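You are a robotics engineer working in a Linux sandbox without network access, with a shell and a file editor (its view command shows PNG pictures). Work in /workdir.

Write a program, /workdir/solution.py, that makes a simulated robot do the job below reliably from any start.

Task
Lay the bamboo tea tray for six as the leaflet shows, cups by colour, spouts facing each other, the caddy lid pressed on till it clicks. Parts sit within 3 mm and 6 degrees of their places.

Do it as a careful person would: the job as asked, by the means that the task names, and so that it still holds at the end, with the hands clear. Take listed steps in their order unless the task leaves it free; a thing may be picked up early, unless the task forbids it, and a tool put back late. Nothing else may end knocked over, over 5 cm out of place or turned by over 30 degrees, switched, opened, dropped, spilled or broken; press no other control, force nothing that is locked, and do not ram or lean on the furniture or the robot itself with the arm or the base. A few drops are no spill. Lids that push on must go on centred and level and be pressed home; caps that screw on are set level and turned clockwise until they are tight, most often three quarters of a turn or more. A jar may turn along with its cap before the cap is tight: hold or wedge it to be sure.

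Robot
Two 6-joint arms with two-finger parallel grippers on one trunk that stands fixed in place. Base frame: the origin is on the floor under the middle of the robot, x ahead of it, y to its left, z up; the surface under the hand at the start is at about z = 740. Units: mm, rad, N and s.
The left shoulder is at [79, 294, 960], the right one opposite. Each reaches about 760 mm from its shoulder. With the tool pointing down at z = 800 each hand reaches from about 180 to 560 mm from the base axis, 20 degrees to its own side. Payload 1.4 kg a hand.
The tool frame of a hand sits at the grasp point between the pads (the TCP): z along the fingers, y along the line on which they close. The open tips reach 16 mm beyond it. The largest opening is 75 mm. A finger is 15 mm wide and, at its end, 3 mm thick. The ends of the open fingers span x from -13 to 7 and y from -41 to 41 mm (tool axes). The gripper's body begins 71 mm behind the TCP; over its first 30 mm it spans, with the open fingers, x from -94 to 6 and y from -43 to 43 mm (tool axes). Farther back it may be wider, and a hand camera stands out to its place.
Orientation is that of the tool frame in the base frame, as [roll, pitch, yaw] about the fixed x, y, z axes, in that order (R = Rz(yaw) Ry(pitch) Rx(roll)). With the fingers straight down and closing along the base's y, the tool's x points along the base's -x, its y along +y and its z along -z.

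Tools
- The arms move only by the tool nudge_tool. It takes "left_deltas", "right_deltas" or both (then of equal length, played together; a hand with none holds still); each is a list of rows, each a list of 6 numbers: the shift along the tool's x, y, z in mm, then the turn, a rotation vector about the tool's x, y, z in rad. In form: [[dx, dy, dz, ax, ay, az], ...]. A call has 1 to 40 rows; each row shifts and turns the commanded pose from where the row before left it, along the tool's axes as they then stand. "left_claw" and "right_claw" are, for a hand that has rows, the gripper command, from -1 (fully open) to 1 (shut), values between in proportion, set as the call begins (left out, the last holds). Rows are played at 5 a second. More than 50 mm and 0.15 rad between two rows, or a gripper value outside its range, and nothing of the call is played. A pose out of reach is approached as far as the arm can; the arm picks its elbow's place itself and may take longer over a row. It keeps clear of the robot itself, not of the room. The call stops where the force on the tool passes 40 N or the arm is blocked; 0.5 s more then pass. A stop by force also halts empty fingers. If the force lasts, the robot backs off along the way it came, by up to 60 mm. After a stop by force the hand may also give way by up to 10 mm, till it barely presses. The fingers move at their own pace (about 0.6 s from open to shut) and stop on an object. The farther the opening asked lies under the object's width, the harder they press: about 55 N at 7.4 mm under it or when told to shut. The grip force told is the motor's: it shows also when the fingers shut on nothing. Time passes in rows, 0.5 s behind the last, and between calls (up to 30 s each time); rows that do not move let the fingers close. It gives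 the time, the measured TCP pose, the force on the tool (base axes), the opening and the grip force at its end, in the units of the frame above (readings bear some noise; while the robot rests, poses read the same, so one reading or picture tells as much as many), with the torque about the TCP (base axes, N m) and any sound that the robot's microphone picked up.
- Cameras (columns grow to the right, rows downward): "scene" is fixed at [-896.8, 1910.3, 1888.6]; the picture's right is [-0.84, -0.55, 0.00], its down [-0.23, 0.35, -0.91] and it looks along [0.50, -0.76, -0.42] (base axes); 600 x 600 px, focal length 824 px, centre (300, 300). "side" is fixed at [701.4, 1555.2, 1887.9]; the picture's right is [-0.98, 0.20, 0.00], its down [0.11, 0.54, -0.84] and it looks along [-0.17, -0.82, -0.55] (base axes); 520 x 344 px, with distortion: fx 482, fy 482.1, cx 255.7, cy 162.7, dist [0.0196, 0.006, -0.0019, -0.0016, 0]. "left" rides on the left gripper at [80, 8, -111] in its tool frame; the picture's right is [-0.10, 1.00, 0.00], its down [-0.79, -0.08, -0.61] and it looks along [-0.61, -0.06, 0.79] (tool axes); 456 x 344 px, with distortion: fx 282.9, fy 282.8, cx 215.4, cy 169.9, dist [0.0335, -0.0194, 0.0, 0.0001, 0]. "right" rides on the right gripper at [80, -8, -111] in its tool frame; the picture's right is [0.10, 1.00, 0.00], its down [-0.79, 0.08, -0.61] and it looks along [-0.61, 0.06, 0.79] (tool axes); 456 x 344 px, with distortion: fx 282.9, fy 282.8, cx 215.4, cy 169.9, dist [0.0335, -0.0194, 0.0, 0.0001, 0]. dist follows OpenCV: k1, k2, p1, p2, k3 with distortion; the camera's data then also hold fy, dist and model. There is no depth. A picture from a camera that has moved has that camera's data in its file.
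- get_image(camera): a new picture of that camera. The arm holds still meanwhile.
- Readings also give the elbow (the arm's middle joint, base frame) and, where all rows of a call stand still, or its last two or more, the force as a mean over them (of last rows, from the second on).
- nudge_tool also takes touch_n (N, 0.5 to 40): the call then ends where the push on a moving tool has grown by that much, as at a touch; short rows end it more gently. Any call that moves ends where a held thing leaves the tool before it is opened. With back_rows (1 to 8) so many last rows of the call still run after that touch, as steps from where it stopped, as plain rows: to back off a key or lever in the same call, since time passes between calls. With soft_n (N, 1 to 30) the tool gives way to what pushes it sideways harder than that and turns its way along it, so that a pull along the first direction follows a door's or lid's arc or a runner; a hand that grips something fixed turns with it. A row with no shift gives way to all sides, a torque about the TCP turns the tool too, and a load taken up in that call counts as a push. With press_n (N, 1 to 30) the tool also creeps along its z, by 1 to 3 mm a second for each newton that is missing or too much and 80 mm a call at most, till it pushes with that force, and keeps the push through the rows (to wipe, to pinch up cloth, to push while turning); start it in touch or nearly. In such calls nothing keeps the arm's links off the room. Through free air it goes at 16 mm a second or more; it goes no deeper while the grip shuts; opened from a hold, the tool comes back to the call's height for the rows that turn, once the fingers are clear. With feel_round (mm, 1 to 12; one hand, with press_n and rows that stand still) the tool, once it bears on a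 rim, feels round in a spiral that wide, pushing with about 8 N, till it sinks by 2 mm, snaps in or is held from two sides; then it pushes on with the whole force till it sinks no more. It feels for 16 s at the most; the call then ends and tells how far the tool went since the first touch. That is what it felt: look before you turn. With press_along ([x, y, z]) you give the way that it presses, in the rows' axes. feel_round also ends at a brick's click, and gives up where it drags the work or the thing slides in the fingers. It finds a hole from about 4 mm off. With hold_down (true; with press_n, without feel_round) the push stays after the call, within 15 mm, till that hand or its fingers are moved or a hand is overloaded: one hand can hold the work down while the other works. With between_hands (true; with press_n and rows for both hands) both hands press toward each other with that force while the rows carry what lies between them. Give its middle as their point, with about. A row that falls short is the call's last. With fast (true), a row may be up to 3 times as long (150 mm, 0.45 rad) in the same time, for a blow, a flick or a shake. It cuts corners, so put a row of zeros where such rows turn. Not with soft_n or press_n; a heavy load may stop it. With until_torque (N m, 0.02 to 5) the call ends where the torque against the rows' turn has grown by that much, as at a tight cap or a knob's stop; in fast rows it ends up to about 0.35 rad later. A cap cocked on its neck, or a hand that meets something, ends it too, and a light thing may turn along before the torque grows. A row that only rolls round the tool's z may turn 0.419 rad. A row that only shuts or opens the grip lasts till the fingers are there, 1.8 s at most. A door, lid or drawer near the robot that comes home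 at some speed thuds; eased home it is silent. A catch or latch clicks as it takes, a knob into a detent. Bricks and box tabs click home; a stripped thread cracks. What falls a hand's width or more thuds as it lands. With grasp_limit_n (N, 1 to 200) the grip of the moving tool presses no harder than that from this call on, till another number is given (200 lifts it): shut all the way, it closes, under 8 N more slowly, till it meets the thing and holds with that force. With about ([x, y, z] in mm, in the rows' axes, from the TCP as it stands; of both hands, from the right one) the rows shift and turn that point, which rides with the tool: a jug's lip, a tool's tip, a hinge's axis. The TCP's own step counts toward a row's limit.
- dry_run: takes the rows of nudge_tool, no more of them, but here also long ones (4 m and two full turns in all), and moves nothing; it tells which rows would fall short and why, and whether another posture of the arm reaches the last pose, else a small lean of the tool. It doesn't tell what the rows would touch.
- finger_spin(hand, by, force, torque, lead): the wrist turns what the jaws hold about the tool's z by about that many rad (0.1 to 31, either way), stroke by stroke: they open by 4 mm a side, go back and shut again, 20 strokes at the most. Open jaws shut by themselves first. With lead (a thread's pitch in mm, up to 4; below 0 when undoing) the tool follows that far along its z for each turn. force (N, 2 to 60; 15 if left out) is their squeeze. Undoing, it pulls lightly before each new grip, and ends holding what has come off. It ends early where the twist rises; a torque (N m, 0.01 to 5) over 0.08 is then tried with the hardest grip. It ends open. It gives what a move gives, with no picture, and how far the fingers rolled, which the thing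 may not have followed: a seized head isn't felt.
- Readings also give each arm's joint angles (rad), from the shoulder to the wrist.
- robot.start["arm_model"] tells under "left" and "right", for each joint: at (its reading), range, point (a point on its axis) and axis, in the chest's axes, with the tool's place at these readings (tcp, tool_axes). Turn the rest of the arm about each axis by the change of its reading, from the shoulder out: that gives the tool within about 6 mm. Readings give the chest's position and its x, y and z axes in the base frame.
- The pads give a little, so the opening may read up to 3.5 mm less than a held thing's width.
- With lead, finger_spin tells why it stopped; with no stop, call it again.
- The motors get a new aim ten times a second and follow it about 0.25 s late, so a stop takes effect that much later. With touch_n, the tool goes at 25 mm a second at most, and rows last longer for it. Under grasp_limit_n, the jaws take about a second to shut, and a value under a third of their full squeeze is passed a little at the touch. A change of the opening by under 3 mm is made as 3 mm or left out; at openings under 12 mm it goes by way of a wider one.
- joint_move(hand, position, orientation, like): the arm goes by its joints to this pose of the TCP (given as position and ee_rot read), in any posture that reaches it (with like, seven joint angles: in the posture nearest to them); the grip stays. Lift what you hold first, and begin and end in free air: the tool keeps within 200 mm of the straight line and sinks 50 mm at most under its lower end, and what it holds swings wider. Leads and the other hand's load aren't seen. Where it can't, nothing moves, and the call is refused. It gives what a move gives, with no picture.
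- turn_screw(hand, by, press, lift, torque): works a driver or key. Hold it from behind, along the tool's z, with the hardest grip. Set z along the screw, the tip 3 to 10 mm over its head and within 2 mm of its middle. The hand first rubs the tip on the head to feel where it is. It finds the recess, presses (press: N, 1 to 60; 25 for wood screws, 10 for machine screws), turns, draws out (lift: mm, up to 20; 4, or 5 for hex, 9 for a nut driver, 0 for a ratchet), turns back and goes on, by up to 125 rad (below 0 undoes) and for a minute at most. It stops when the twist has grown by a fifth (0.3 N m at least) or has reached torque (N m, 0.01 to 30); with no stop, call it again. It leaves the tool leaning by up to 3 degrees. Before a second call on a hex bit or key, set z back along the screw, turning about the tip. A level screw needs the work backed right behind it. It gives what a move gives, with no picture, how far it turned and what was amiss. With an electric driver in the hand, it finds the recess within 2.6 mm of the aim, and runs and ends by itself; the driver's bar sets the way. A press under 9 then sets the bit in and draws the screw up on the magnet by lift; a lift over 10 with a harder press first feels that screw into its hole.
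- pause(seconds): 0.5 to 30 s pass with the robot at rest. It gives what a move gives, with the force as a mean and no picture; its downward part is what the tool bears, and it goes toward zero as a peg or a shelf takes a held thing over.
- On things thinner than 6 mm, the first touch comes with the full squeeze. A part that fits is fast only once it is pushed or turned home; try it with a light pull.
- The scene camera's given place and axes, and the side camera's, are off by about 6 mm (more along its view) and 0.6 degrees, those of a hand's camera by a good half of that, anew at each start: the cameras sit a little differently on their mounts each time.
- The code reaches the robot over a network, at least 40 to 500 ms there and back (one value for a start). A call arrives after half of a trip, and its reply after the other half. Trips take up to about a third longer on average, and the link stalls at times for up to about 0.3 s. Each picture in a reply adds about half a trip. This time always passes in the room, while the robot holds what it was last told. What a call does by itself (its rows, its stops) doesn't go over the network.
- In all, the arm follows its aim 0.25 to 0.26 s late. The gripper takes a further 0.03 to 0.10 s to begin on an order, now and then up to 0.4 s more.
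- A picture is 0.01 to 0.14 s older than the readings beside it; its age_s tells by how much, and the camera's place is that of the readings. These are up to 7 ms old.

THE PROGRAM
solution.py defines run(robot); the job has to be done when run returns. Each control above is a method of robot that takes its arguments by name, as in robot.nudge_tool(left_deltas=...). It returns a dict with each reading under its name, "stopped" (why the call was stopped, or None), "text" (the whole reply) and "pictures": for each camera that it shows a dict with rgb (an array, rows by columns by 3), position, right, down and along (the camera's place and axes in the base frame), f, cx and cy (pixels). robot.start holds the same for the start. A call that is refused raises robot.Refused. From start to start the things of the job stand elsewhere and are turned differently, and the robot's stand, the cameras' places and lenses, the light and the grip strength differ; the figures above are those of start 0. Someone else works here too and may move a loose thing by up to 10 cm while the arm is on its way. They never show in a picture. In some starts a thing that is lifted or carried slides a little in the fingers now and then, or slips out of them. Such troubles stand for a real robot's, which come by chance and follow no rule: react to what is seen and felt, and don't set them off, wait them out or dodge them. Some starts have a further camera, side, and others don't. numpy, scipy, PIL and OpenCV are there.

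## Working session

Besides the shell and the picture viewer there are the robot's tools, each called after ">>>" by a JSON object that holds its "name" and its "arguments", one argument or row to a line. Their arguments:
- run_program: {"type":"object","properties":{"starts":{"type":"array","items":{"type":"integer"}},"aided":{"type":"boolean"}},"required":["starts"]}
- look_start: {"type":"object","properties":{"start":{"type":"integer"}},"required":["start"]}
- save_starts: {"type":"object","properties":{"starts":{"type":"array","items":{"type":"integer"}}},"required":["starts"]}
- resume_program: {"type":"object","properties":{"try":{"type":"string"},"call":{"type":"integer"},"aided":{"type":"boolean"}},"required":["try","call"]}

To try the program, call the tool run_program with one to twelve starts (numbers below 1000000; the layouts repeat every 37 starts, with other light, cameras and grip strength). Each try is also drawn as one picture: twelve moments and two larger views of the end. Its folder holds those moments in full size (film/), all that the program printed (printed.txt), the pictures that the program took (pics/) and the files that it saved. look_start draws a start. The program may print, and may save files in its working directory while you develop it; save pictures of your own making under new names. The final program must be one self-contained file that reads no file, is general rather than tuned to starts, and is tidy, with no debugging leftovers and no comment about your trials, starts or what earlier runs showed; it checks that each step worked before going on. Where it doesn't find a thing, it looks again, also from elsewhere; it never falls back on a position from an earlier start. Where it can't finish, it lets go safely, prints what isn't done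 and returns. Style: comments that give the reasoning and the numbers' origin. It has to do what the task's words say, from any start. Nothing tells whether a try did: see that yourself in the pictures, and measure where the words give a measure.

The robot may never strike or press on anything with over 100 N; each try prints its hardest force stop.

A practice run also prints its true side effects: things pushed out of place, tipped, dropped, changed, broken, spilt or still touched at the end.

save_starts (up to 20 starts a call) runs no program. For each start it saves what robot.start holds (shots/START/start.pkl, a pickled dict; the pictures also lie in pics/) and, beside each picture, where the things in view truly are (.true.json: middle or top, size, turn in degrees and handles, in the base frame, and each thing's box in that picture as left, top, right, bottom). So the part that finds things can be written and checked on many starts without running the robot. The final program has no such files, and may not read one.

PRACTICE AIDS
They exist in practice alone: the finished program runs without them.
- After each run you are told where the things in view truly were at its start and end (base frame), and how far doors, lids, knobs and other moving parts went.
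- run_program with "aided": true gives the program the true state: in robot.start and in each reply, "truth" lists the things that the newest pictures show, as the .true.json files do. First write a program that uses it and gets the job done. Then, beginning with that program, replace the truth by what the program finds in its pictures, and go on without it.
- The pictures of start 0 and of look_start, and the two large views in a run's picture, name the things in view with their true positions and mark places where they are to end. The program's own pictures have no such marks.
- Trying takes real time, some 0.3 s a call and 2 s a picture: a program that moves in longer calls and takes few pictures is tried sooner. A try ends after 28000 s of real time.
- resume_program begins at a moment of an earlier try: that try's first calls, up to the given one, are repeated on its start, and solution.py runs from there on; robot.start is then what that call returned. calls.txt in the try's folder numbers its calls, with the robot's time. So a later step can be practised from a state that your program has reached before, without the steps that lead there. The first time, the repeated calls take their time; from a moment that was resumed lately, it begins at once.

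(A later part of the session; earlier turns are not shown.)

```bash
cd /workdir; cat src/40_seeing.py src/50_calibrating.py
```

```text
# ---------------------------------------------------------------------------
# Seeing: poses and the arms' errors are fitted to the edges in the pictures.
# ---------------------------------------------------------------------------

def small(error):
    return pose(error[:3], rot(error[3:]))


class Thing:
    """Something with a shape and a pose.

    `rest` is counted from the tool while a `hand` holds it, from the `tray` while it rides on that."""

    def __init__(self, name, shape, rest=None, spread=(1,) * 6, hand=None, tray=None):
        self.name, self.shape, self.hand, self.tray = name, shape, hand, tray
        self.doubted = False  # a picture did not show it where it was
        self.false_alarms = 0
        self.put(rest, spread)

    def put(self, rest, spread):
        self.rest, self.error = rest, Unknown(spread)

    def pose(self, tool=None):
        own = self.rest @ small(self.error.value)
        if self.hand:
            return (self.hand.tool() if tool is None else tool) @ own
        return self.tray.pose() @ own if self.tray else own

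    def move(self, there, spread, hand=None, tray=None):
        """Note that it is at this pose of the base frame, and with what it moves from now on."""
        self.hand, self.tray = hand, tray
        self.put(inverse(hand.tool() if hand else tray.pose() if tray else np.eye(4)) @ there, spread)


class Picture:
    """A hand camera's picture, with the joint readings at which it was taken."""

    BODY_ROW = 255  # from this row on the gripper's body is in the way
    # What the calibration leaves unexplained: errors of the joints, and a shift.
    SLACK = np.array([0.0025, 0.0015, 0.0015, 0.002, 0.003, 0.003, 0.1, 0.1, 0.1])

    def __init__(self, arm, data):
        self.arm, self.rgb = arm, data["rgb"]
        self.smooth = cv2.GaussianBlur(self.rgb.astype(np.float32), (0, 0), 0.7)
        self.focal, self.centre = np.array([data["f"], data["fy"]]), np.array([data["cx"], data["cy"]])
        self.distortion = data["dist"][:2]
        self.q = arm.q
        self.slack = Unknown(self.SLACK)
        self.fingers = Thing("fingers", Fingers(arm.width), np.eye(4), hand=arm)
        self.mask_fingers()

    def tool(self):
        return self.arm.tool_at(self.q, self.slack.value)

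    def camera(self):
        return self.tool() @ self.arm.mount()

    def project(self, points):
        """Pixels of points given in the camera's frame."""
        flat = points[..., :2] / np.maximum(points[..., 2:], 1.0)
        square = np.minimum((flat * flat).sum(-1, keepdims=True), 1.5)
        return flat * (1 + square * (self.distortion[0] + square * self.distortion[1])) * self.focal + self.centre

    def mask_fingers(self):
        """Mark the pixels that show the room rather than the hand or the picture's border."""
        self.free = np.zeros(self.rgb.shape[:2], np.uint8)
        self.free[3:self.BODY_ROW, 3:-3] = 1
        for slab in self.fingers.shape.slabs():
            pixels = self.project(apply(inverse(self.arm.mount()), slab))
            cv2.fillConvexPoly(self.free, cv2.convexHull(pixels.round().astype(np.int32)), 0)
        self.free = cv2.erode(self.free, np.ones((5, 5), np.uint8))

    def shows(self, pixels):
        rows, columns = self.free.shape
        at = np.clip(np.rint(pixels), 0, [columns - 1, rows - 1]).astype(int)
        return self.free[at[..., 1], at[..., 0]] > 0

    def colours(self, pixels, image=None):
        pixels = pixels.astype(np.float32)
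        return cv2.remap(self.smooth if image is None else image, pixels[..., 0], pixels[..., 1],
                         cv2.INTER_CUBIC, borderMode=cv2.BORDER_REPLICATE)

    def from_above(self, xs, ys, height):
        """The pixels of a level grid at this height, where it is in view, and how far away."""
        view = inverse(self.camera()).astype(np.float32)
        seen = (xs[:, None, None] * view[:3, 0] + ys[None, :, None] * view[:3, 1]
                + np.float32(height) * view[:3, 2] + view[:3, 3])
        pixels = self.project(seen)
        return pixels, self.shows(pixels) & (seen[..., 2] > 30), np.linalg.norm(seen, axis=2)

    def tints(self):
        """For each colour in COLOURS, how likely each pixel is of it."""
        light = np.log(cv2.pyrDown(self.rgb).astype(np.float32) + 12) - self.arm.table_colour
        shade = np.stack([light[..., 0] - light[..., 1], light[..., 2] - light[..., 1], light.mean(2)], -1)
        odds = {name: (1 + (((shade - np.float32(mean)) / np.float32(spread)) ** 2).sum(2) / 6) ** -4.5
                / math.prod(spread) for name, (mean, spread) in COLOURS.items()}
        total = sum(odds.values()) + 1.0  # one more share stands for any other colour
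        return {name: share / total for name, share in odds.items()}

    def tint(self, colour, pixels):
        return self.colours(pixels.reshape(-1, pixels.shape[-2], 2) / 2, self.tints[colour]).reshape(pixels.shape[:-1])

    def unhidden(self, points, others, tool):
        """Which of these points (camera frame) have none of the other things in front of them."""
        view = inverse(tool @ self.arm.mount())
        clear = np.ones(len(points), bool)
        lengths = np.linalg.norm(points, axis=1)
        for other in others:
            there = view @ other.pose(tool)
            middle = apply(there, other.shape.middle)
            along = np.minimum(points @ middle / lengths, lengths)
            near = clear & (middle @ middle - along * (2 * points @ middle / lengths - along) < other.shape.ball ** 2)
            if near.any():
                back = inverse(there)
                clear[near] = ~other.shape.hides(apply(back, points[near]), back[:3, 3])
        return clear

    def outline(self, thing, scene=()):
        """The thing's visible edge points in its own frame, their pixels and the edges' normals there."""
        tool = self.tool()
        there = inverse(tool @ self.arm.mount()) @ thing.pose(tool)
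        eye = inverse(there)[:3, 3]
        if thing is not self.fingers:
            x, y, z = apply(there, thing.shape.middle)
            if z < -thing.shape.ball or max(abs(x) - 0.87 * z, -y - 0.61 * z, y - 0.33 * z) > 1.4 * thing.shape.ball:
                return np.zeros((0, 3)), np.zeros((0, 2)), np.zeros((0, 2))
        points, directions = thing.shape.edges(eye, max(2.0, np.linalg.norm(eye) / 80))
        seen = apply(there, points)
        pixels = self.project(seen)
        along = self.project(seen + 0.5 * directions @ there[:3, :3].T) - pixels
        normals = along[:, ::-1] * [1, -1] / (np.linalg.norm(along, axis=1)[:, None] + 1e-9)
        keep = seen[:, 2] > 30
        if thing is not self.fingers:
            keep &= self.shows(pixels)
            keep[keep] = self.unhidden(seen[keep], [other for other in scene if other is not thing], tool)
        return points[keep], pixels[keep], normals[keep]

    def edges_near(self, pixels, normals, reach, signed):
        """Offset along each normal to the best edge within `reach` pixels, and its contrast."""
        pitch = 0.5 if reach < 8 else 1.0
        steps = np.arange(-reach - 2, reach + 2.01, pitch)
        spots = pixels[:, None] + steps[:, None] * normals[:, None]
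        beside = 1.2 * normals[:, None, ::-1] * [1, -1]
        colours = (self.colours(spots - beside) + self.colours(spots) + self.colours(spots + beside)) / 3
        slope = (colours[:, 2:] - colours[:, :-2]) / (2 * pitch)
        light = slope.mean(2)
        # Changes of hue count more than those of brightness, which shadows cause too.
        strength = light if signed else np.sqrt(light ** 2 + 3 * ((slope - light[..., None]) ** 2).mean(2))
        level = colours[:, 1:-1].mean(2) + 25
        steps, rows = steps[1:-1], np.arange(len(pixels))
        inner = strength[:, 1:-1]
        peaks = (inner >= strength[:, 2:]) & (inner > strength[:, :-2]) & (inner > 0)
        merit = np.sqrt(np.abs(inner) / level[:, 1:-1]) * np.exp(-0.7 * (steps[1:-1] / reach) ** 2) * peaks
        best = merit.argmax(1) + 1
        before, top, after = strength[rows, best - 1], strength[rows, best], strength[rows, best + 1]
        offsets = steps[best] + pitch * np.clip(0.5 * (before - after) / (before - 2 * top + after - 1e-9), -1, 1)
        return offsets, np.where(peaks.any(1), top / level[rows, best], 0.0)

    def match(self, thing, scene, reach):
        """Edge points of a thing with their offsets from the picture's edges and their weights."""
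        points, pixels, normals = self.outline(thing, scene)
        if not len(points):
            return points, normals, np.zeros(0), np.zeros(0)
        offsets, contrast = self.edges_near(pixels, normals, reach, thing.shape.signed)
        weights = contrast ** 2 / (contrast ** 2 + 0.03 ** 2)  # the table's grain stays under 0.03
        if thing is not self.fingers:
            weights *= self.shows(pixels + offsets[:, None] * normals)
        return points, normals, offsets, weights

    def bears_out(self, thing, scene):
        """The pixels of the thing's outline, and for each a share from 0 to 1 of an edge right on it."""
        points, _, offsets, weights = self.match(thing, scene, 2.5)
        pixels = self.project(apply(inverse(self.camera()) @ thing.pose(self.tool()), points))
        return pixels, weights * np.exp(-0.5 * (offsets / 0.9) ** 2)

    def camera_motions(self, unknowns):
        """How the camera moves, in its own frame, for each component of these unknowns."""
        back, motions = inverse(self.camera()), {}
        for unknown in (self.arm.mount_error, self.arm.joint_error, self.slack):
            if unknown in unknowns:
                columns = []
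                for i, value in enumerate(unknown.value):
                    unknown.value[i] = value + 1e-5
                    step = back @ self.camera()
                    unknown.value[i] = value
                    columns.append(np.concatenate([step[:3, 3], turn_of(step[:3, :3])]) / 1e-5)
                motions[unknown] = np.array(columns).T
        return motions


def fit(pictures, things, unknowns, reaches, scene=(), fingers=False):
    """Adjust the unknowns until the things' edges lie on those in the pictures.

    One robust Gauss-Newton step is made for each search reach (pixels).
    Returns each unknown's standard deviations."""
    ends = np.cumsum([len(unknown.value) for unknown in unknowns])
    slots = {unknown: slice(end - len(unknown.value), end) for unknown, end in zip(unknowns, ends)}
    for reach in reaches:
        scale = max(0.5, reach / 4)
        stiffness = np.concatenate([unknown.spread for unknown in unknowns]) ** -2.0
        normal = np.diag(stiffness)
        pull = stiffness * np.concatenate([unknown.mean - unknown.value for unknown in unknowns])
        for picture in pictures:
            tool, motions = picture.tool(), None
            view = inverse(tool @ picture.arm.mount())
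            for thing in list(things) + [picture.fingers] * fingers:
                points, normals, offsets, weights = picture.match(thing, scene, reach)
                if len(points) < 4:
                    continue
                motions = picture.camera_motions(slots) if motions is None else motions
                seen = apply(view @ thing.pose(tool), points)
                slope = normals * picture.focal / seen[:, 2:]
                slope = np.column_stack([slope, -(slope * seen[:, :2]).sum(1) / seen[:, 2]])
                by_camera = -np.hstack([slope, np.cross(seen, slope)])
                blocks = {unknown: by_camera @ motion for unknown, motion in motions.items()
                          if thing.hand is None or unknown is picture.arm.mount_error}
                for moved in (thing, thing.tray):
                    if moved and moved.error in slots:
                        there = view @ moved.pose(tool)
                        along = slope @ there[:3, :3]
                        turned = np.cross(apply(inverse(there), seen), along)
                        blocks[moved.error] = np.hstack([along @ rot(moved.error.value[3:]).T, turned])
                weights = weights / (1 + (offsets / scale) ** 2) ** 2 / (1.5 * scale) ** 2
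                for one, a in blocks.items():
                    pull[slots[one]] += a.T @ (weights * offsets)
                    for other, b in blocks.items():
                        normal[slots[one], slots[other]] += (a.T * weights) @ b
        step = np.linalg.solve(normal, pull)
        for unknown in unknowns:
            unknown.value += step[slots[unknown]]
    deviations = np.sqrt(np.diag(np.linalg.inv(normal)))
    return {unknown: deviations[slots[unknown]] for unknown in unknowns}


def support(pictures, thing, scene=()):
    """How many of the thing's edge points have an edge on them, and how many are in view."""
    borne = [picture.bears_out(thing, scene)[1] for picture in pictures]
    return sum(shares.sum() for shares in borne), sum(len(shares) for shares in borne)


# ---------------------------------------------------------------------------
# Calibrating: the fingers tell how a camera sits, the tray what the joints read wrong.
# ---------------------------------------------------------------------------

COARSE = (16, 12, 9, 6, 4, 3)  # search reaches in pixels, step by step
FINE = (4, 3, 2, 2)
TRAY_SPREAD = (60, 60, 0.1, 0.0005, 0.0005, 0.2)


def merit(found, total):
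    """Evidence for a fit: edges that are there count for it, missing ones against it."""
    return found - 0.35 * total


def calibrate_mount(arm, pictures):
    """Fit the camera's place to the fingers' outline, from several first guesses."""
    error, trials = arm.mount_error, []
    for guess in np.vstack([np.zeros(6), 5 * np.eye(6)[:3], -5 * np.eye(6)[:3]]):
        error.value = guess
        fit(pictures[::3], [], [error], COARSE, fingers=True)
        trials.append((sum(support([picture], picture.fingers)[0] for picture in pictures[::3]), error.value))
    error.value = max(trials, key=lambda trial: trial[0])[1]
    fit(pictures, [], [error], FINE, fingers=True)
    for picture in pictures:
        picture.mask_fingers()


def tray_guesses(picture, count=2):
    """Rough poses of the tray: rectangles of thin dark lines in the picture as seen from above."""
    pitch, size = 5.0, 93
    xs, ys = np.arange(-50, 950, pitch, np.float32), np.arange(-560, 560, pitch, np.float32)
    light = np.log(picture.smooth.mean(2) + 15)
    light[picture.free == 0] = 0
    lines = np.minimum(cv2.morphologyEx(light, cv2.MORPH_BLACKHAT, np.ones((15, 15))), 0.5)
    pixels, visible, distance = picture.from_above(xs, ys, TABLE + Tray.RIM)
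    lines = picture.colours(pixels, cv2.GaussianBlur(lines, (0, 0), 1.5))
    lines = cv2.GaussianBlur(lines * (visible & (distance < 650)), (0, 0), 1.2)
    corners = np.array([(1, 1, 0), (1, -1, 0), (-1, -1, 0), (-1, 1, 0)]) * [*Tray.HALF - 3, 0] / pitch
    peaks = []
    for yaw in np.arange(0, math.pi, math.pi / 48):
        for scale in (0.9, 1.0, 1.1):  # an uncalibrated arm misjudges its height by a tenth
            template = np.zeros((size, size), np.float32)
            for grown, value in ((0.86, -0.5), (1.14, -0.5), (1.0, 1.0)):
                outline = (corners * scale * grown @ rot([0, 0, yaw]).T)[:, 1::-1] + size // 2
                cv2.polylines(template, [outline.round().astype(np.int32)], True, value)
            _, score, _, (column, row) = cv2.minMaxLoc(cv2.matchTemplate(lines, template, cv2.TM_CCORR))
            peaks.append((score, upright([xs[row + size // 2], ys[column + size // 2], TABLE], yaw)))
    guesses = []
    for _, guess in sorted(peaks, key=lambda peak: -peak[0]):
        if len(guesses) < count and all(flat_distance(guess, other) > 25
                                        or abs(wrap(4 * (yaw_of(guess) - yaw_of(other)))) > 0.5 for other in guesses):
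            guesses.append(guess)
    # Only the recesses tell which side is which.
    return [guess @ upright([0, 0, 0], quarter * math.pi / 2) for guess in guesses for quarter in range(4)]


def calibrate_joints(arm, pictures):
    """Find the tray with this arm alone and fit its joints' errors; returns the tray as it sees it."""
    tray, error, trials = Thing("tray", Tray()), arm.joint_error, []
    for picture in pictures:
        error.value = np.zeros(len(ERROR_MEAN))
        for guess in tray_guesses(picture):
            error.value = np.zeros(len(ERROR_MEAN))
            tray.put(guess, TRAY_SPREAD)
            fit([picture], [tray], [tray.error, error], (24, 20) + COARSE)
            trials.append((merit(*support([picture], tray)), picture, tray.pose(), error.value))
    outcomes = []
    for _, first, guess, error.value in sorted(trials, key=lambda trial: -trial[0])[:3]:
        tray.put(guess, TRAY_SPREAD)
        used = [first]
        for picture in sorted(pictures, key=lambda picture: np.abs(picture.q - first.q).sum())[1:]:
            if join(picture, tray):
                used.append(picture)
                fit(used, [tray], [tray.error, error] + [one.slack for one in used], FINE)
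        outcomes.append((merit(*support(used, tray)), tray.pose(), error.value.copy(),
                         [picture.slack.value for picture in pictures], len(used)))
        for picture in pictures:
            picture.slack.value = np.zeros(9)
    score, found, error.value, slacks, count = max(outcomes, key=lambda outcome: outcome[0])
    for picture, slack in zip(pictures, slacks):
        picture.slack.value = slack
    return found if count >= 2 and score > 60 else None


def join(picture, tray):
    """Pull one more picture onto the tray, from several first guesses; True if it fits."""
    if len(picture.outline(tray)[0]) < 60:
        return False
    slack, narrow, trials = picture.slack, picture.slack.spread, []
    slack.spread = 5 * narrow
    for guess in np.vstack([np.zeros(9), 0.04 * np.eye(9)[[0, 2, 3, 5]], -0.04 * np.eye(9)[[0, 2, 3, 5]]]):
        slack.value = guess
        fit([picture], [tray], [slack], (24,) + COARSE)
        found, total = support([picture], tray)
        trials.append((merit(found, total), slack.value))
        if found > 0.55 * total > 30:
            break
    score, best = max(trials, key=lambda trial: trial[0])
    slack.spread, slack.value = narrow, best if score > 5 else np.zeros(9)
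    return score > 5


def calibrate_colour(arm, pictures, tray):
    """Take the table's colour round the tray as this camera's reference."""
    xs, ys = np.arange(260, 620, 6, np.float32), np.arange(-400, 400, 6, np.float32) + np.float32(tray.pose()[1, 3])
    grid = np.stack(np.meshgrid(xs, ys, [TABLE], indexing="ij"), -1)[:, :, 0]
    beside = (np.abs(apply(inverse(tray.pose()), grid)[..., :2]) > Tray.HALF + 20).any(2)
    samples = []
    for picture in pictures:
        pixels, visible, distance = picture.from_above(xs, ys, TABLE)
        samples.append(picture.colours(pixels)[visible & beside & (distance < 550)])
    arm.table_colour = np.log(np.median(np.vstack(samples), axis=0) + 12)
```

```bash
cd /workdir; cat src/55_finding.py src/60_room.py
```

```text
# ---------------------------------------------------------------------------
# Finding parts: blobs of their colour are tried against their outline.
# ---------------------------------------------------------------------------

# Spreads of poses: of the tray and of a part as last seen, of a part known only to stand on a level
# surface, of one in the fingers or seen lying, of one just let go, and of one that may have fallen.
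TRAY_SEEN = (1.5, 1.5, 0.1, 0.0005, 0.0005, 0.005)
SEEN = (1.5, 1.5, 0.3, 0.003, 0.003, 0.03)
ON_TABLE = (10, 10, 0.3, 0.003, 0.003, 0.2)
IN_HAND = LYING = (2, 2, 2, 0.03, 0.03, 0.05)
LET_GO = (3, 3, 3, 0.06, 0.06, 0.1)
ANY_WAY = (8, 8, 8, 0.2, 0.2, 0.2)
# The share of its outline that a picture bears out is above 0.5 for a thing that is there and below 0.3 if not.
SURE, PRESENT, ABSENT = 0.7, 0.42, 0.33


def borne_out(pictures, thing, scene):
    found, total = support(pictures, thing, scene)
    return found / max(total, 15)


def refit(pictures, thing, scene, spread, guesses, reaches=COARSE[1:], slacks=()):
    """Fit a thing by itself from several first guesses, and keep the result if the pictures bear it out.

    The guesses are moves in its own frame, the likeliest first; a later one has to fit clearly better."""
    rest, error, best = thing.rest, thing.error, (-np.inf, 0, None, [])
    for guess in guesses:
        thing.put(rest @ small(error.value) @ guess, spread)
        for slack in slacks:
            slack.value = slack.mean.copy()
        fit(pictures, [thing], [thing.error, *slacks], reaches, scene)
        found, total = support(pictures, thing, scene)
        if merit(found, total) > best[0] + 0.04 * total:
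            best = (merit(found, total), found / max(total, 15), thing.rest @ small(thing.error.value),
                    [slack.value for slack in slacks])
        if best[1] > SURE:
            break
    thing.rest, thing.error = (best[2], Unknown(error.spread)) if best[1] > PRESENT else (rest, error)
    for slack, value in zip(slacks, best[3]):
        slack.value = value if best[1] > PRESENT else slack.mean.copy()
    return best[1] > PRESENT


def refit_held(picture, part, scene):
    """A held part may have slid down in the fingers, or swung about their pads."""
    across, pads = inverse(part.rest)[:3, 1], (KINDS[part.name].tips + 5) * UP
    slides = [pose(rise * UP) for rise in (0, -3, 3, -6, 6, -10, -15)]
    swings = [about(pads, sign * turn * across) for turn in (0.12, 0.25, 0.4, 0.55) for sign in (1, -1)]
    return refit([picture], part, scene, IN_HAND, slides + swings, COARSE[2:])


def tint_map(pictures, colour, xs, ys, height):
    """Over a level grid: the weighted sum of the pictures' likeness to a colour, and the sum of weights."""
    tinted, weight = 0.0, 0.0
    for picture in pictures:
        pixels, visible, distance = picture.from_above(xs, ys, height)
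        share = visible * (300 / np.maximum(distance, 200)) ** 3
        tinted, weight = tinted + share * picture.tint(colour, pixels), weight + share
    return tinted, weight


def blobs(pictures, colour, discs, area, floor):
    """Places in the area (x from, x to, y from, y to) over which these discs (height, radius) show the colour.

    They come with a score up to 1, the best first."""
    pitch, score = 3.0, 0.0
    xs, ys = np.arange(*area[:2], pitch, np.float32), np.arange(*area[2:], pitch, np.float32)
    for height, radius in discs:
        tinted, weight = tint_map(pictures, colour, xs, ys, floor + height)
        out = np.hypot(*np.mgrid[-15:16, -15:16]) * pitch / radius
        for region, sign in ((out < 0.9, 1), ((out > 1.15) & (out < 1.5), -1)):
            region = region / region.sum()
            score += sign * cv2.filter2D(tinted, -1, region) / (cv2.filter2D(weight, -1, region) + 0.03)
    score /= len(discs)
    peaks = np.argwhere((score == cv2.dilate(score, np.ones((9, 9)))) & (score > 0.15))
    peaks = sorted(peaks, key=lambda peak: -score[tuple(peak)])
    return [(score[row, column], upright([xs[row], ys[column], floor])) for row, column in peaks]


def tinted_share(pictures, thing, points_in, scene):
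    """The mean likeness to the thing's colour over its visible points, as chosen by `points_in(picture)`."""
    tinted, count = 0.0, 0
    for picture in pictures:
        tool = picture.tool()
        seen = apply(inverse(picture.camera()) @ thing.pose(tool), points_in(picture))
        seen = seen[picture.shows(picture.project(seen)) & (seen[:, 2] > 30)]
        seen = seen[picture.unhidden(seen, [other for other in scene if other is not thing], tool)]
        if len(seen):
            tinted += picture.tint(KINDS[thing.name].colour, picture.project(seen)).sum()
            count += len(seen)
    return tinted / max(count, 1)


def turn_to_fit(pictures, thing, scene, spread=ON_TABLE):
    """Turn a pot or pitcher about its axis until handle and spout lie on its colour and edges."""
    start, trials = thing.rest @ small(thing.error.value), []
    beads = thing.shape.beads[:, [0, 0, 1]] * [1, 0, 1]
    for yaw in np.arange(0, 2 * math.pi, 0.1):
        thing.put(start @ upright(ORIGIN, yaw), spread)
        trials.append((tinted_share(pictures, thing, lambda _: beads, scene), yaw))
    peaks = [trial for i, trial in enumerate(trials) if trial[0] >= max(trials[i - 1], trials[(i + 1) % len(trials)])[0]]
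    fits = []
    for _, yaw in sorted(peaks, reverse=True)[:3]:
        thing.put(start @ upright(ORIGIN, yaw), spread)
        fit(pictures, [thing], [thing.error], FINE, scene)
        fits.append((merit(*support(pictures, thing, scene)), thing.rest @ small(thing.error.value)))
    thing.put(max(fits, key=lambda one: one[0])[1], spread)


def coloured_middle(kind):
    return UP * np.mean(kind.discs, axis=0)[0]


def colour_share(pictures, thing, scene):
    """How much of the area just inside the thing's outline has its colour."""
    middle = coloured_middle(KINDS[thing.name])
    return tinted_share(pictures, thing, lambda picture: middle + 0.7 * (picture.outline(thing)[0] - middle), scene)


def best_views(pictures, thing, scene, count=4):
    """The nearest pictures that show the thing."""
    place = thing.pose()[:3, 3]
    pictures = sorted(pictures, key=lambda picture: np.linalg.norm(picture.camera()[:3, 3] - place))
    return list(itertools.islice((picture for picture in pictures if len(picture.outline(thing, scene)[0]) >= 12), count))


def try_out(pictures, name, guess, scene):
    """Fit a part of this kind near the guess; returns it and the pictures that show it best."""
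    thing = Thing(name, KINDS[name].shape, guess, ON_TABLE)
    pictures = best_views(pictures, thing, scene)
    if thing.shape.tubes:
        # Handle and spout pull a blob aside, and would mislead the fit while their direction is unknown.
        body, fits = Thing(name, thing.shape.plain()), []
        for shift in np.vstack([np.zeros(3), 8 * circle(4)]):
            body.put(shifted(guess, shift), ON_TABLE)
            fit(pictures, [body], [body.error], COARSE[2:], scene)
            fits.append((merit(*support(pictures, body, scene)), body.pose()))
        score, thing.rest = max(fits, key=lambda one: one[0])
        if score > 0:
            turn_to_fit(pictures, thing, scene)
    else:
        fit(pictures, [thing], [thing.error], COARSE[2:], scene)
    thing.put(thing.pose(), ON_TABLE)
    return thing, pictures


def overlap(a, b):
    return flat_distance(a.pose(), b.pose()) < 0.8 * (a.shape.radius + b.shape.radius)


def find_parts(pictures, wanted, room):
    """Parts of the wanted kinds (name: how many) that stand on the table and are not yet known.

    Guesses are taken in the order of their merit, and each edge in a picture counts for one thing only."""
    scene, standing = room.things, room.standing()
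    trials, parts = [], []
    for name, count in wanted.items():
        guesses = [guess for _, guess in blobs(pictures, KINDS[name].colour, KINDS[name].discs, room.area(), TABLE)
                   if room.bears(guess) and all(flat_distance(guess, thing.pose()) > 25 for thing in standing)]
        # Other kinds of the same colour take up some of the best places.
        rivals = sum(kind.count for other, kind in KINDS.items() if other != name and kind.colour == KINDS[name].colour)
        trials += [try_out(pictures, name, guess, scene) for guess in guesses[:count + rivals + 2]]
    unclaimed = {picture: np.ones(picture.free.shape, np.float32) for picture in pictures}

    def claim(thing):
        for picture in pictures:
            pixels, shares = picture.bears_out(thing, scene + parts)
            for column, row in pixels[shares > 0.3].round().astype(int).tolist():
                cv2.circle(unclaimed[picture], (column, row), 3, 0, -1)

    def worth(thing, views):
        found = total = 0
        for picture in views:
            pixels, shares = picture.bears_out(thing, scene + parts)
            if len(shares):
                found += shares @ picture.colours(pixels[None], unclaimed[picture]).ravel().clip(0, 1)
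                total += len(shares)
        return merit(found * min(1.0, colour_share(views, thing, scene + parts) / 0.4), total)

    for thing in standing:
        claim(thing)
    queue = [(worth(*trial), trial) for trial in trials]
    while queue:
        queue.sort(key=lambda entry: entry[0])
        _, (thing, views) = queue.pop()
        if (sum(part.name == thing.name for part in parts) == wanted[thing.name]
                or any(overlap(thing, other) for other in standing + parts)):
            continue
        score = worth(thing, views)
        if queue and 4 < score < queue[-1][0]:
            queue.append((score, (thing, views)))
        elif score > 4:
            parts.append(thing)
            claim(thing)
    return parts


def sightings(pictures, name, room, area):
    """Points at any height where the pictures show this kind's colour and no known thing accounts for it.

    They come with a score up to 1, the best first."""
    kind, found = KINDS[name], []
    discs = [(0, np.mean(kind.discs, axis=0)[1])]
    for height in (8, 20, 32, 45, 60, 75):
        for score, place in blobs(pictures, kind.colour, discs, area, TABLE + height):
            for thing in room.standing():
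                columns = thing.shape.columns(thing.pose())
                if (np.hypot(*(columns[:, :2] - place[:2, 3]).T) < columns[:, 3] + discs[0][1] / 2).any():
                    # A part may have come to rest on another, but seldom does.
                    score *= 0 if (KINDS[thing.name].colour if thing.name in KINDS else "walnut") == kind.colour else 0.6
            if score > 0.15 and any(room.bears(upright([*place[:2, 3], floor]), -15) for floor in FLOORS):
                found.append((score, place[:3, 3]))
    best = []
    for score, point in sorted(found, key=lambda one: -one[0]):
        if all(np.linalg.norm((point - other)[:2]) > 30 for _, other in best):
            best.append((score, point))
    return best


def resting_poses(kind, point, floor):
    """Poses in which a part may have come to rest with its coloured middle near this point."""
    poses = []
    for lean, count in ((0, 1), (1.5, 12), (0.3, 6), (0.9, 10), (math.pi, 1), (2.3, 8)):
        for bearing in np.arange(count) * 2 * math.pi / count:
            there = pose(point, rot([0, 0, bearing]) @ rot([0, lean, 0])) @ pose(-coloured_middle(kind))
            above = kind.shape.plain().lowest(there) - floor
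            poses.append(shifted(there, -above * UP) if above < 15 else there)
    return poses


def locate(pictures, thing, room):
    """Fit a part to pictures from several sides: where it was thought to be, or else in any pose near that.

    True if they bear it out."""
    kind, scene, slacks, there = KINDS[thing.name], room.things, [picture.slack for picture in pictures], thing.pose()
    for slack in slacks:  # where few known things are in view, the pictures are a little at odds
        slack.mean, slack.spread = slack.value.copy(), np.array([1e-4] * 6 + [1.2, 1.2, 0.8])
    refit(pictures, thing, scene, LET_GO, [pose()], COARSE[2:], slacks)
    if borne_out(pictures, thing, scene) < 0.6:
        # Handle and spout would mislead the fit while their direction is unknown.
        body = Thing(thing.name, kind.shape.plain(), thing.pose())
        guesses = [thing.pose()] + [shifted(there, -drop * UP) for drop in (5, 10, 20, 40)
                                    if kind.shape.lowest(there) - drop > room.floor_under(there[:3, 3]) - 10]
        x, y, _ = apply(there, coloured_middle(kind))
        for _, point in sightings(pictures, thing.name, room, (x - 130, x + 130, y - 130, y + 130))[:2]:
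            guesses += resting_poses(kind, point, room.floor_under(point))
        back = inverse(body.pose())
        if not refit(pictures, body, scene, ANY_WAY, [back @ guess for guess in guesses], COARSE, slacks):
            return False
        # A fit that is nearly right may still have caught a wrong edge here and there.
        middle = coloured_middle(kind)
        refit(pictures, body, scene, LET_GO, [pose()] + [pose(rise * UP) for rise in (5, -5)]
              + [about(middle, 0.25 * way) for way in circle(4)], COARSE[2:], slacks)
        thing.move(body.pose(), LET_GO)
        if kind.shape.tubes:
            turn_to_fit(pictures, thing, scene, LET_GO)
    return borne_out(pictures, thing, scene) > PRESENT and colour_share(pictures, thing, scene) > 0.15


# ---------------------------------------------------------------------------
# The room: what stands where, and how far a hand keeps from it.
# ---------------------------------------------------------------------------

# Spheres (x, y, z, radius) in the tool frame round the gripper's body and the wrist, with some mm to spare.
HAND_BALLS = np.array([(x, y, -86, 19) for x in (-80, -56, -32, -8) for y in (-29, 0, 29)]
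                      + [(-44, 0, -135, 56), (-82, 0, -160, 48), (-44, 0, -185, 50), (35, 0, -111, 14)], float)
CAMERA_RADIUS = 23.0
FLOORS = TABLE, TABLE + Tray.DECK


class Room:
    FAR = 830.0  # no hand reaches a thing beyond this x
    WALL = 18.0  # the wall stands this far beyond the table's right end
    ORGANISER = 60.0  # height of the box at the left
    LEAFLET = 212.0  # half its width; it leans back by 45 degrees
    PLATFORM = np.array([150.0, 430.0, 835.0])  # front, half width and top of the plate that bears the arms

    ARM_BASES = np.array([(60, 300, 1015, 72), (60, -300, 1015, 72)], float)
    OTHER_ARM = 290.0  # the parked arm keeps beyond this distance from the middle

    def __init__(self, tray):
        self.tray = tray
        holder = Thing("holder", HOLDER, pose([*Tray.HOLDER, Tray.DECK]), (0.01,) * 6, tray=tray)
        self.things = [tray, holder]

    def measure(self, pictures):
        """Find the table's edges, the organiser and the leaflet by their colours."""
        pitch = 4.0
        xs, ys = np.arange(100, 960, pitch, np.float32), np.arange(-760, 700, pitch, np.float32)

        def shares(colour):
            tinted, weight = tint_map(pictures, colour, xs, ys, TABLE)
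            return np.float32((tinted + 0.0005) / (weight + 0.001))

        grey, wood, bamboo = shares("grey") - 0.5, shares("table"), shares("bamboo")
        middle, beside = (xs > 280) & (xs < 640), ys > self.tray.pose()[1, 3] + 220
        self.right = ys[np.cumsum(grey[middle].sum(0)[ys < -350]).argmax()] + pitch / 2
        self.near = xs[np.cumsum(grey[:, abs(ys) < 350].sum(1)[xs < 400]).argmax()] + pitch / 2
        self.left = ys[beside][np.cumsum((wood - bamboo)[middle].sum(0)[beside]).argmax()]
        # The leaflet's foot is a white strip with bare table before and beside it.
        grey[(xs < self.near + 40)[:, None] | (ys < self.right + 8)] = -0.5
        grid = np.stack(np.meshgrid(np.arange(-24, 25), np.arange(-64, 65), [0], indexing="ij"), -1)[:, :, 0] * pitch
        trials = []
        for yaw in np.arange(-0.36, 0.37, 0.03):
            x, y, _ = np.abs(grid @ rot([0, 0, yaw]) - [10, 0, 0]).T
            strip = (x < 10) & (y < self.LEAFLET)
            template = np.float32(2 * strip) - ((x < 22) & (y < self.LEAFLET + 30) & ((grid @ rot([0, 0, yaw])).T[0] < 20))
            _, score, _, (column, row) = cv2.minMaxLoc(cv2.matchTemplate(grey, template.T, cv2.TM_CCORR))
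            trials.append((score, upright([xs[row + 24], ys[column + 64], TABLE], yaw)))
        self.leaflet = max(trials, key=lambda trial: trial[0])[1]

    def standing(self):
        return [thing for thing in self.things[1:] if not thing.hand]

    def named(self, name):
        return [thing for thing in self.things if thing.name == name]

    def area(self):
        return self.near - 40, self.FAR, self.right - 40, self.left + 40

    def floor_under(self, point):
        return FLOORS[int(self.beside_tray(point) < 0)]

    def top_under(self, point):
        columns = self.columns()
        return columns[np.hypot(*(columns[:, :2] - point[:2]).T) < columns[:, 3], 2].max(initial=self.floor_under(point))

    def beside_tray(self, points):
        """How far these points are outside the tray's outline; below zero within it."""
        return (np.abs(apply(inverse(self.tray.pose()), points)[..., :2]) - Tray.HALF).max(-1)

    def bears(self, place, margin=0.0):
        """Whether there is table under this pose, or the tray's deck if it is at that height, with a margin."""
        x, y, z = place[:3, 3]
        if z > TABLE + Tray.FLOOR / 2:
            return self.beside_tray([x, y, z]) < -margin
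        behind, across, _ = apply(inverse(self.leaflet), [x, y, z])
        return (min(x - self.near, self.FAR - x, y - self.right, self.left - y, self.beside_tray([x, y, z])) > margin
                and max(-behind, abs(across) - self.LEAFLET) > margin)

    def settle(self, thing, there, spread):
        """Note where a thing stands; over the tray it goes along with that."""
        thing.move(there, spread, tray=self.tray if self.beside_tray(apply(there, thing.shape.middle)) < 0 else None)

    def columns(self, but=(), berth=0.0):
        """Upright cylinders (x, y, top, radius) round all that stands about, wider by `berth` for loose things."""
        return np.vstack([self.ARM_BASES] + [thing.shape.columns(thing.pose()) + [0, 0, 0, 0 if thing.tray else berth]
                                             for thing in self.standing() if thing not in but])

    def gaps(self, balls, columns, low=0):
        """Each sphere's distance from all else; the first `low` ones may come right down to the table or the deck."""
        x, y, z, radius = balls.T
        under = z - radius - TABLE
        columns = columns[np.hypot(*(columns[:, :2] - balls[0, :2]).T) < 260]
        apart = np.hypot(x[:, None] - columns[:, 0], y[:, None] - columns[:, 1]) - radius[:, None] - columns[:, 3]
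        things = np.maximum(apart, under[:, None] + TABLE - columns[:, 2]).min(1, initial=np.inf)
        beside_tray = self.beside_tray(balls[:, :3]) - radius
        over_deck = beside_tray + 2 * radius < -Tray.RIM_WIDTH
        may_sink = (np.arange(len(balls)) < low) & (under > np.where(over_deck, Tray.DECK, 0) - 1)
        tray = np.where(may_sink & over_deck, np.inf, np.maximum(beside_tray, under - Tray.RIM))
        behind, across, _ = apply(inverse(self.leaflet), balls[:, :3]).T
        leaflet = np.maximum((z - TABLE - behind) / math.sqrt(2), np.abs(across) - self.LEAFLET) - radius
        platform = np.maximum(np.maximum(x - self.PLATFORM[0], np.abs(y) - self.PLATFORM[1]), z - self.PLATFORM[2])
        return np.min([things, tray, leaflet, platform - radius - 8, np.where(may_sink, np.inf, under),
                       y - radius - self.right + self.WALL,
                       np.maximum(self.left - y - radius, under - self.ORGANISER)], axis=0)

    def clearance(self, arm, tool, width, columns, low=False, held=None):
        """How far the hand, with what it holds, keeps from all else; if `low`, the fingers may be at the table."""
        fingers = finger_balls(round(width))
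        balls = np.vstack([fingers, HAND_BALLS, [*arm.told_mount[:3, 3], CAMERA_RADIUS]])
        balls[:, :3] = apply(tool, balls[:, :3])
        if held:
            balls = np.vstack([balls, held.shape.balls(held.pose(tool))])
        gaps = self.gaps(balls, columns, len(fingers) if low else 0)
        return np.minimum(gaps, arm.sign * balls[:, 1] - balls[:, 3] + self.OTHER_ARM).min()


@functools.lru_cache
def finger_balls(width):
    return Fingers(width).balls()
```

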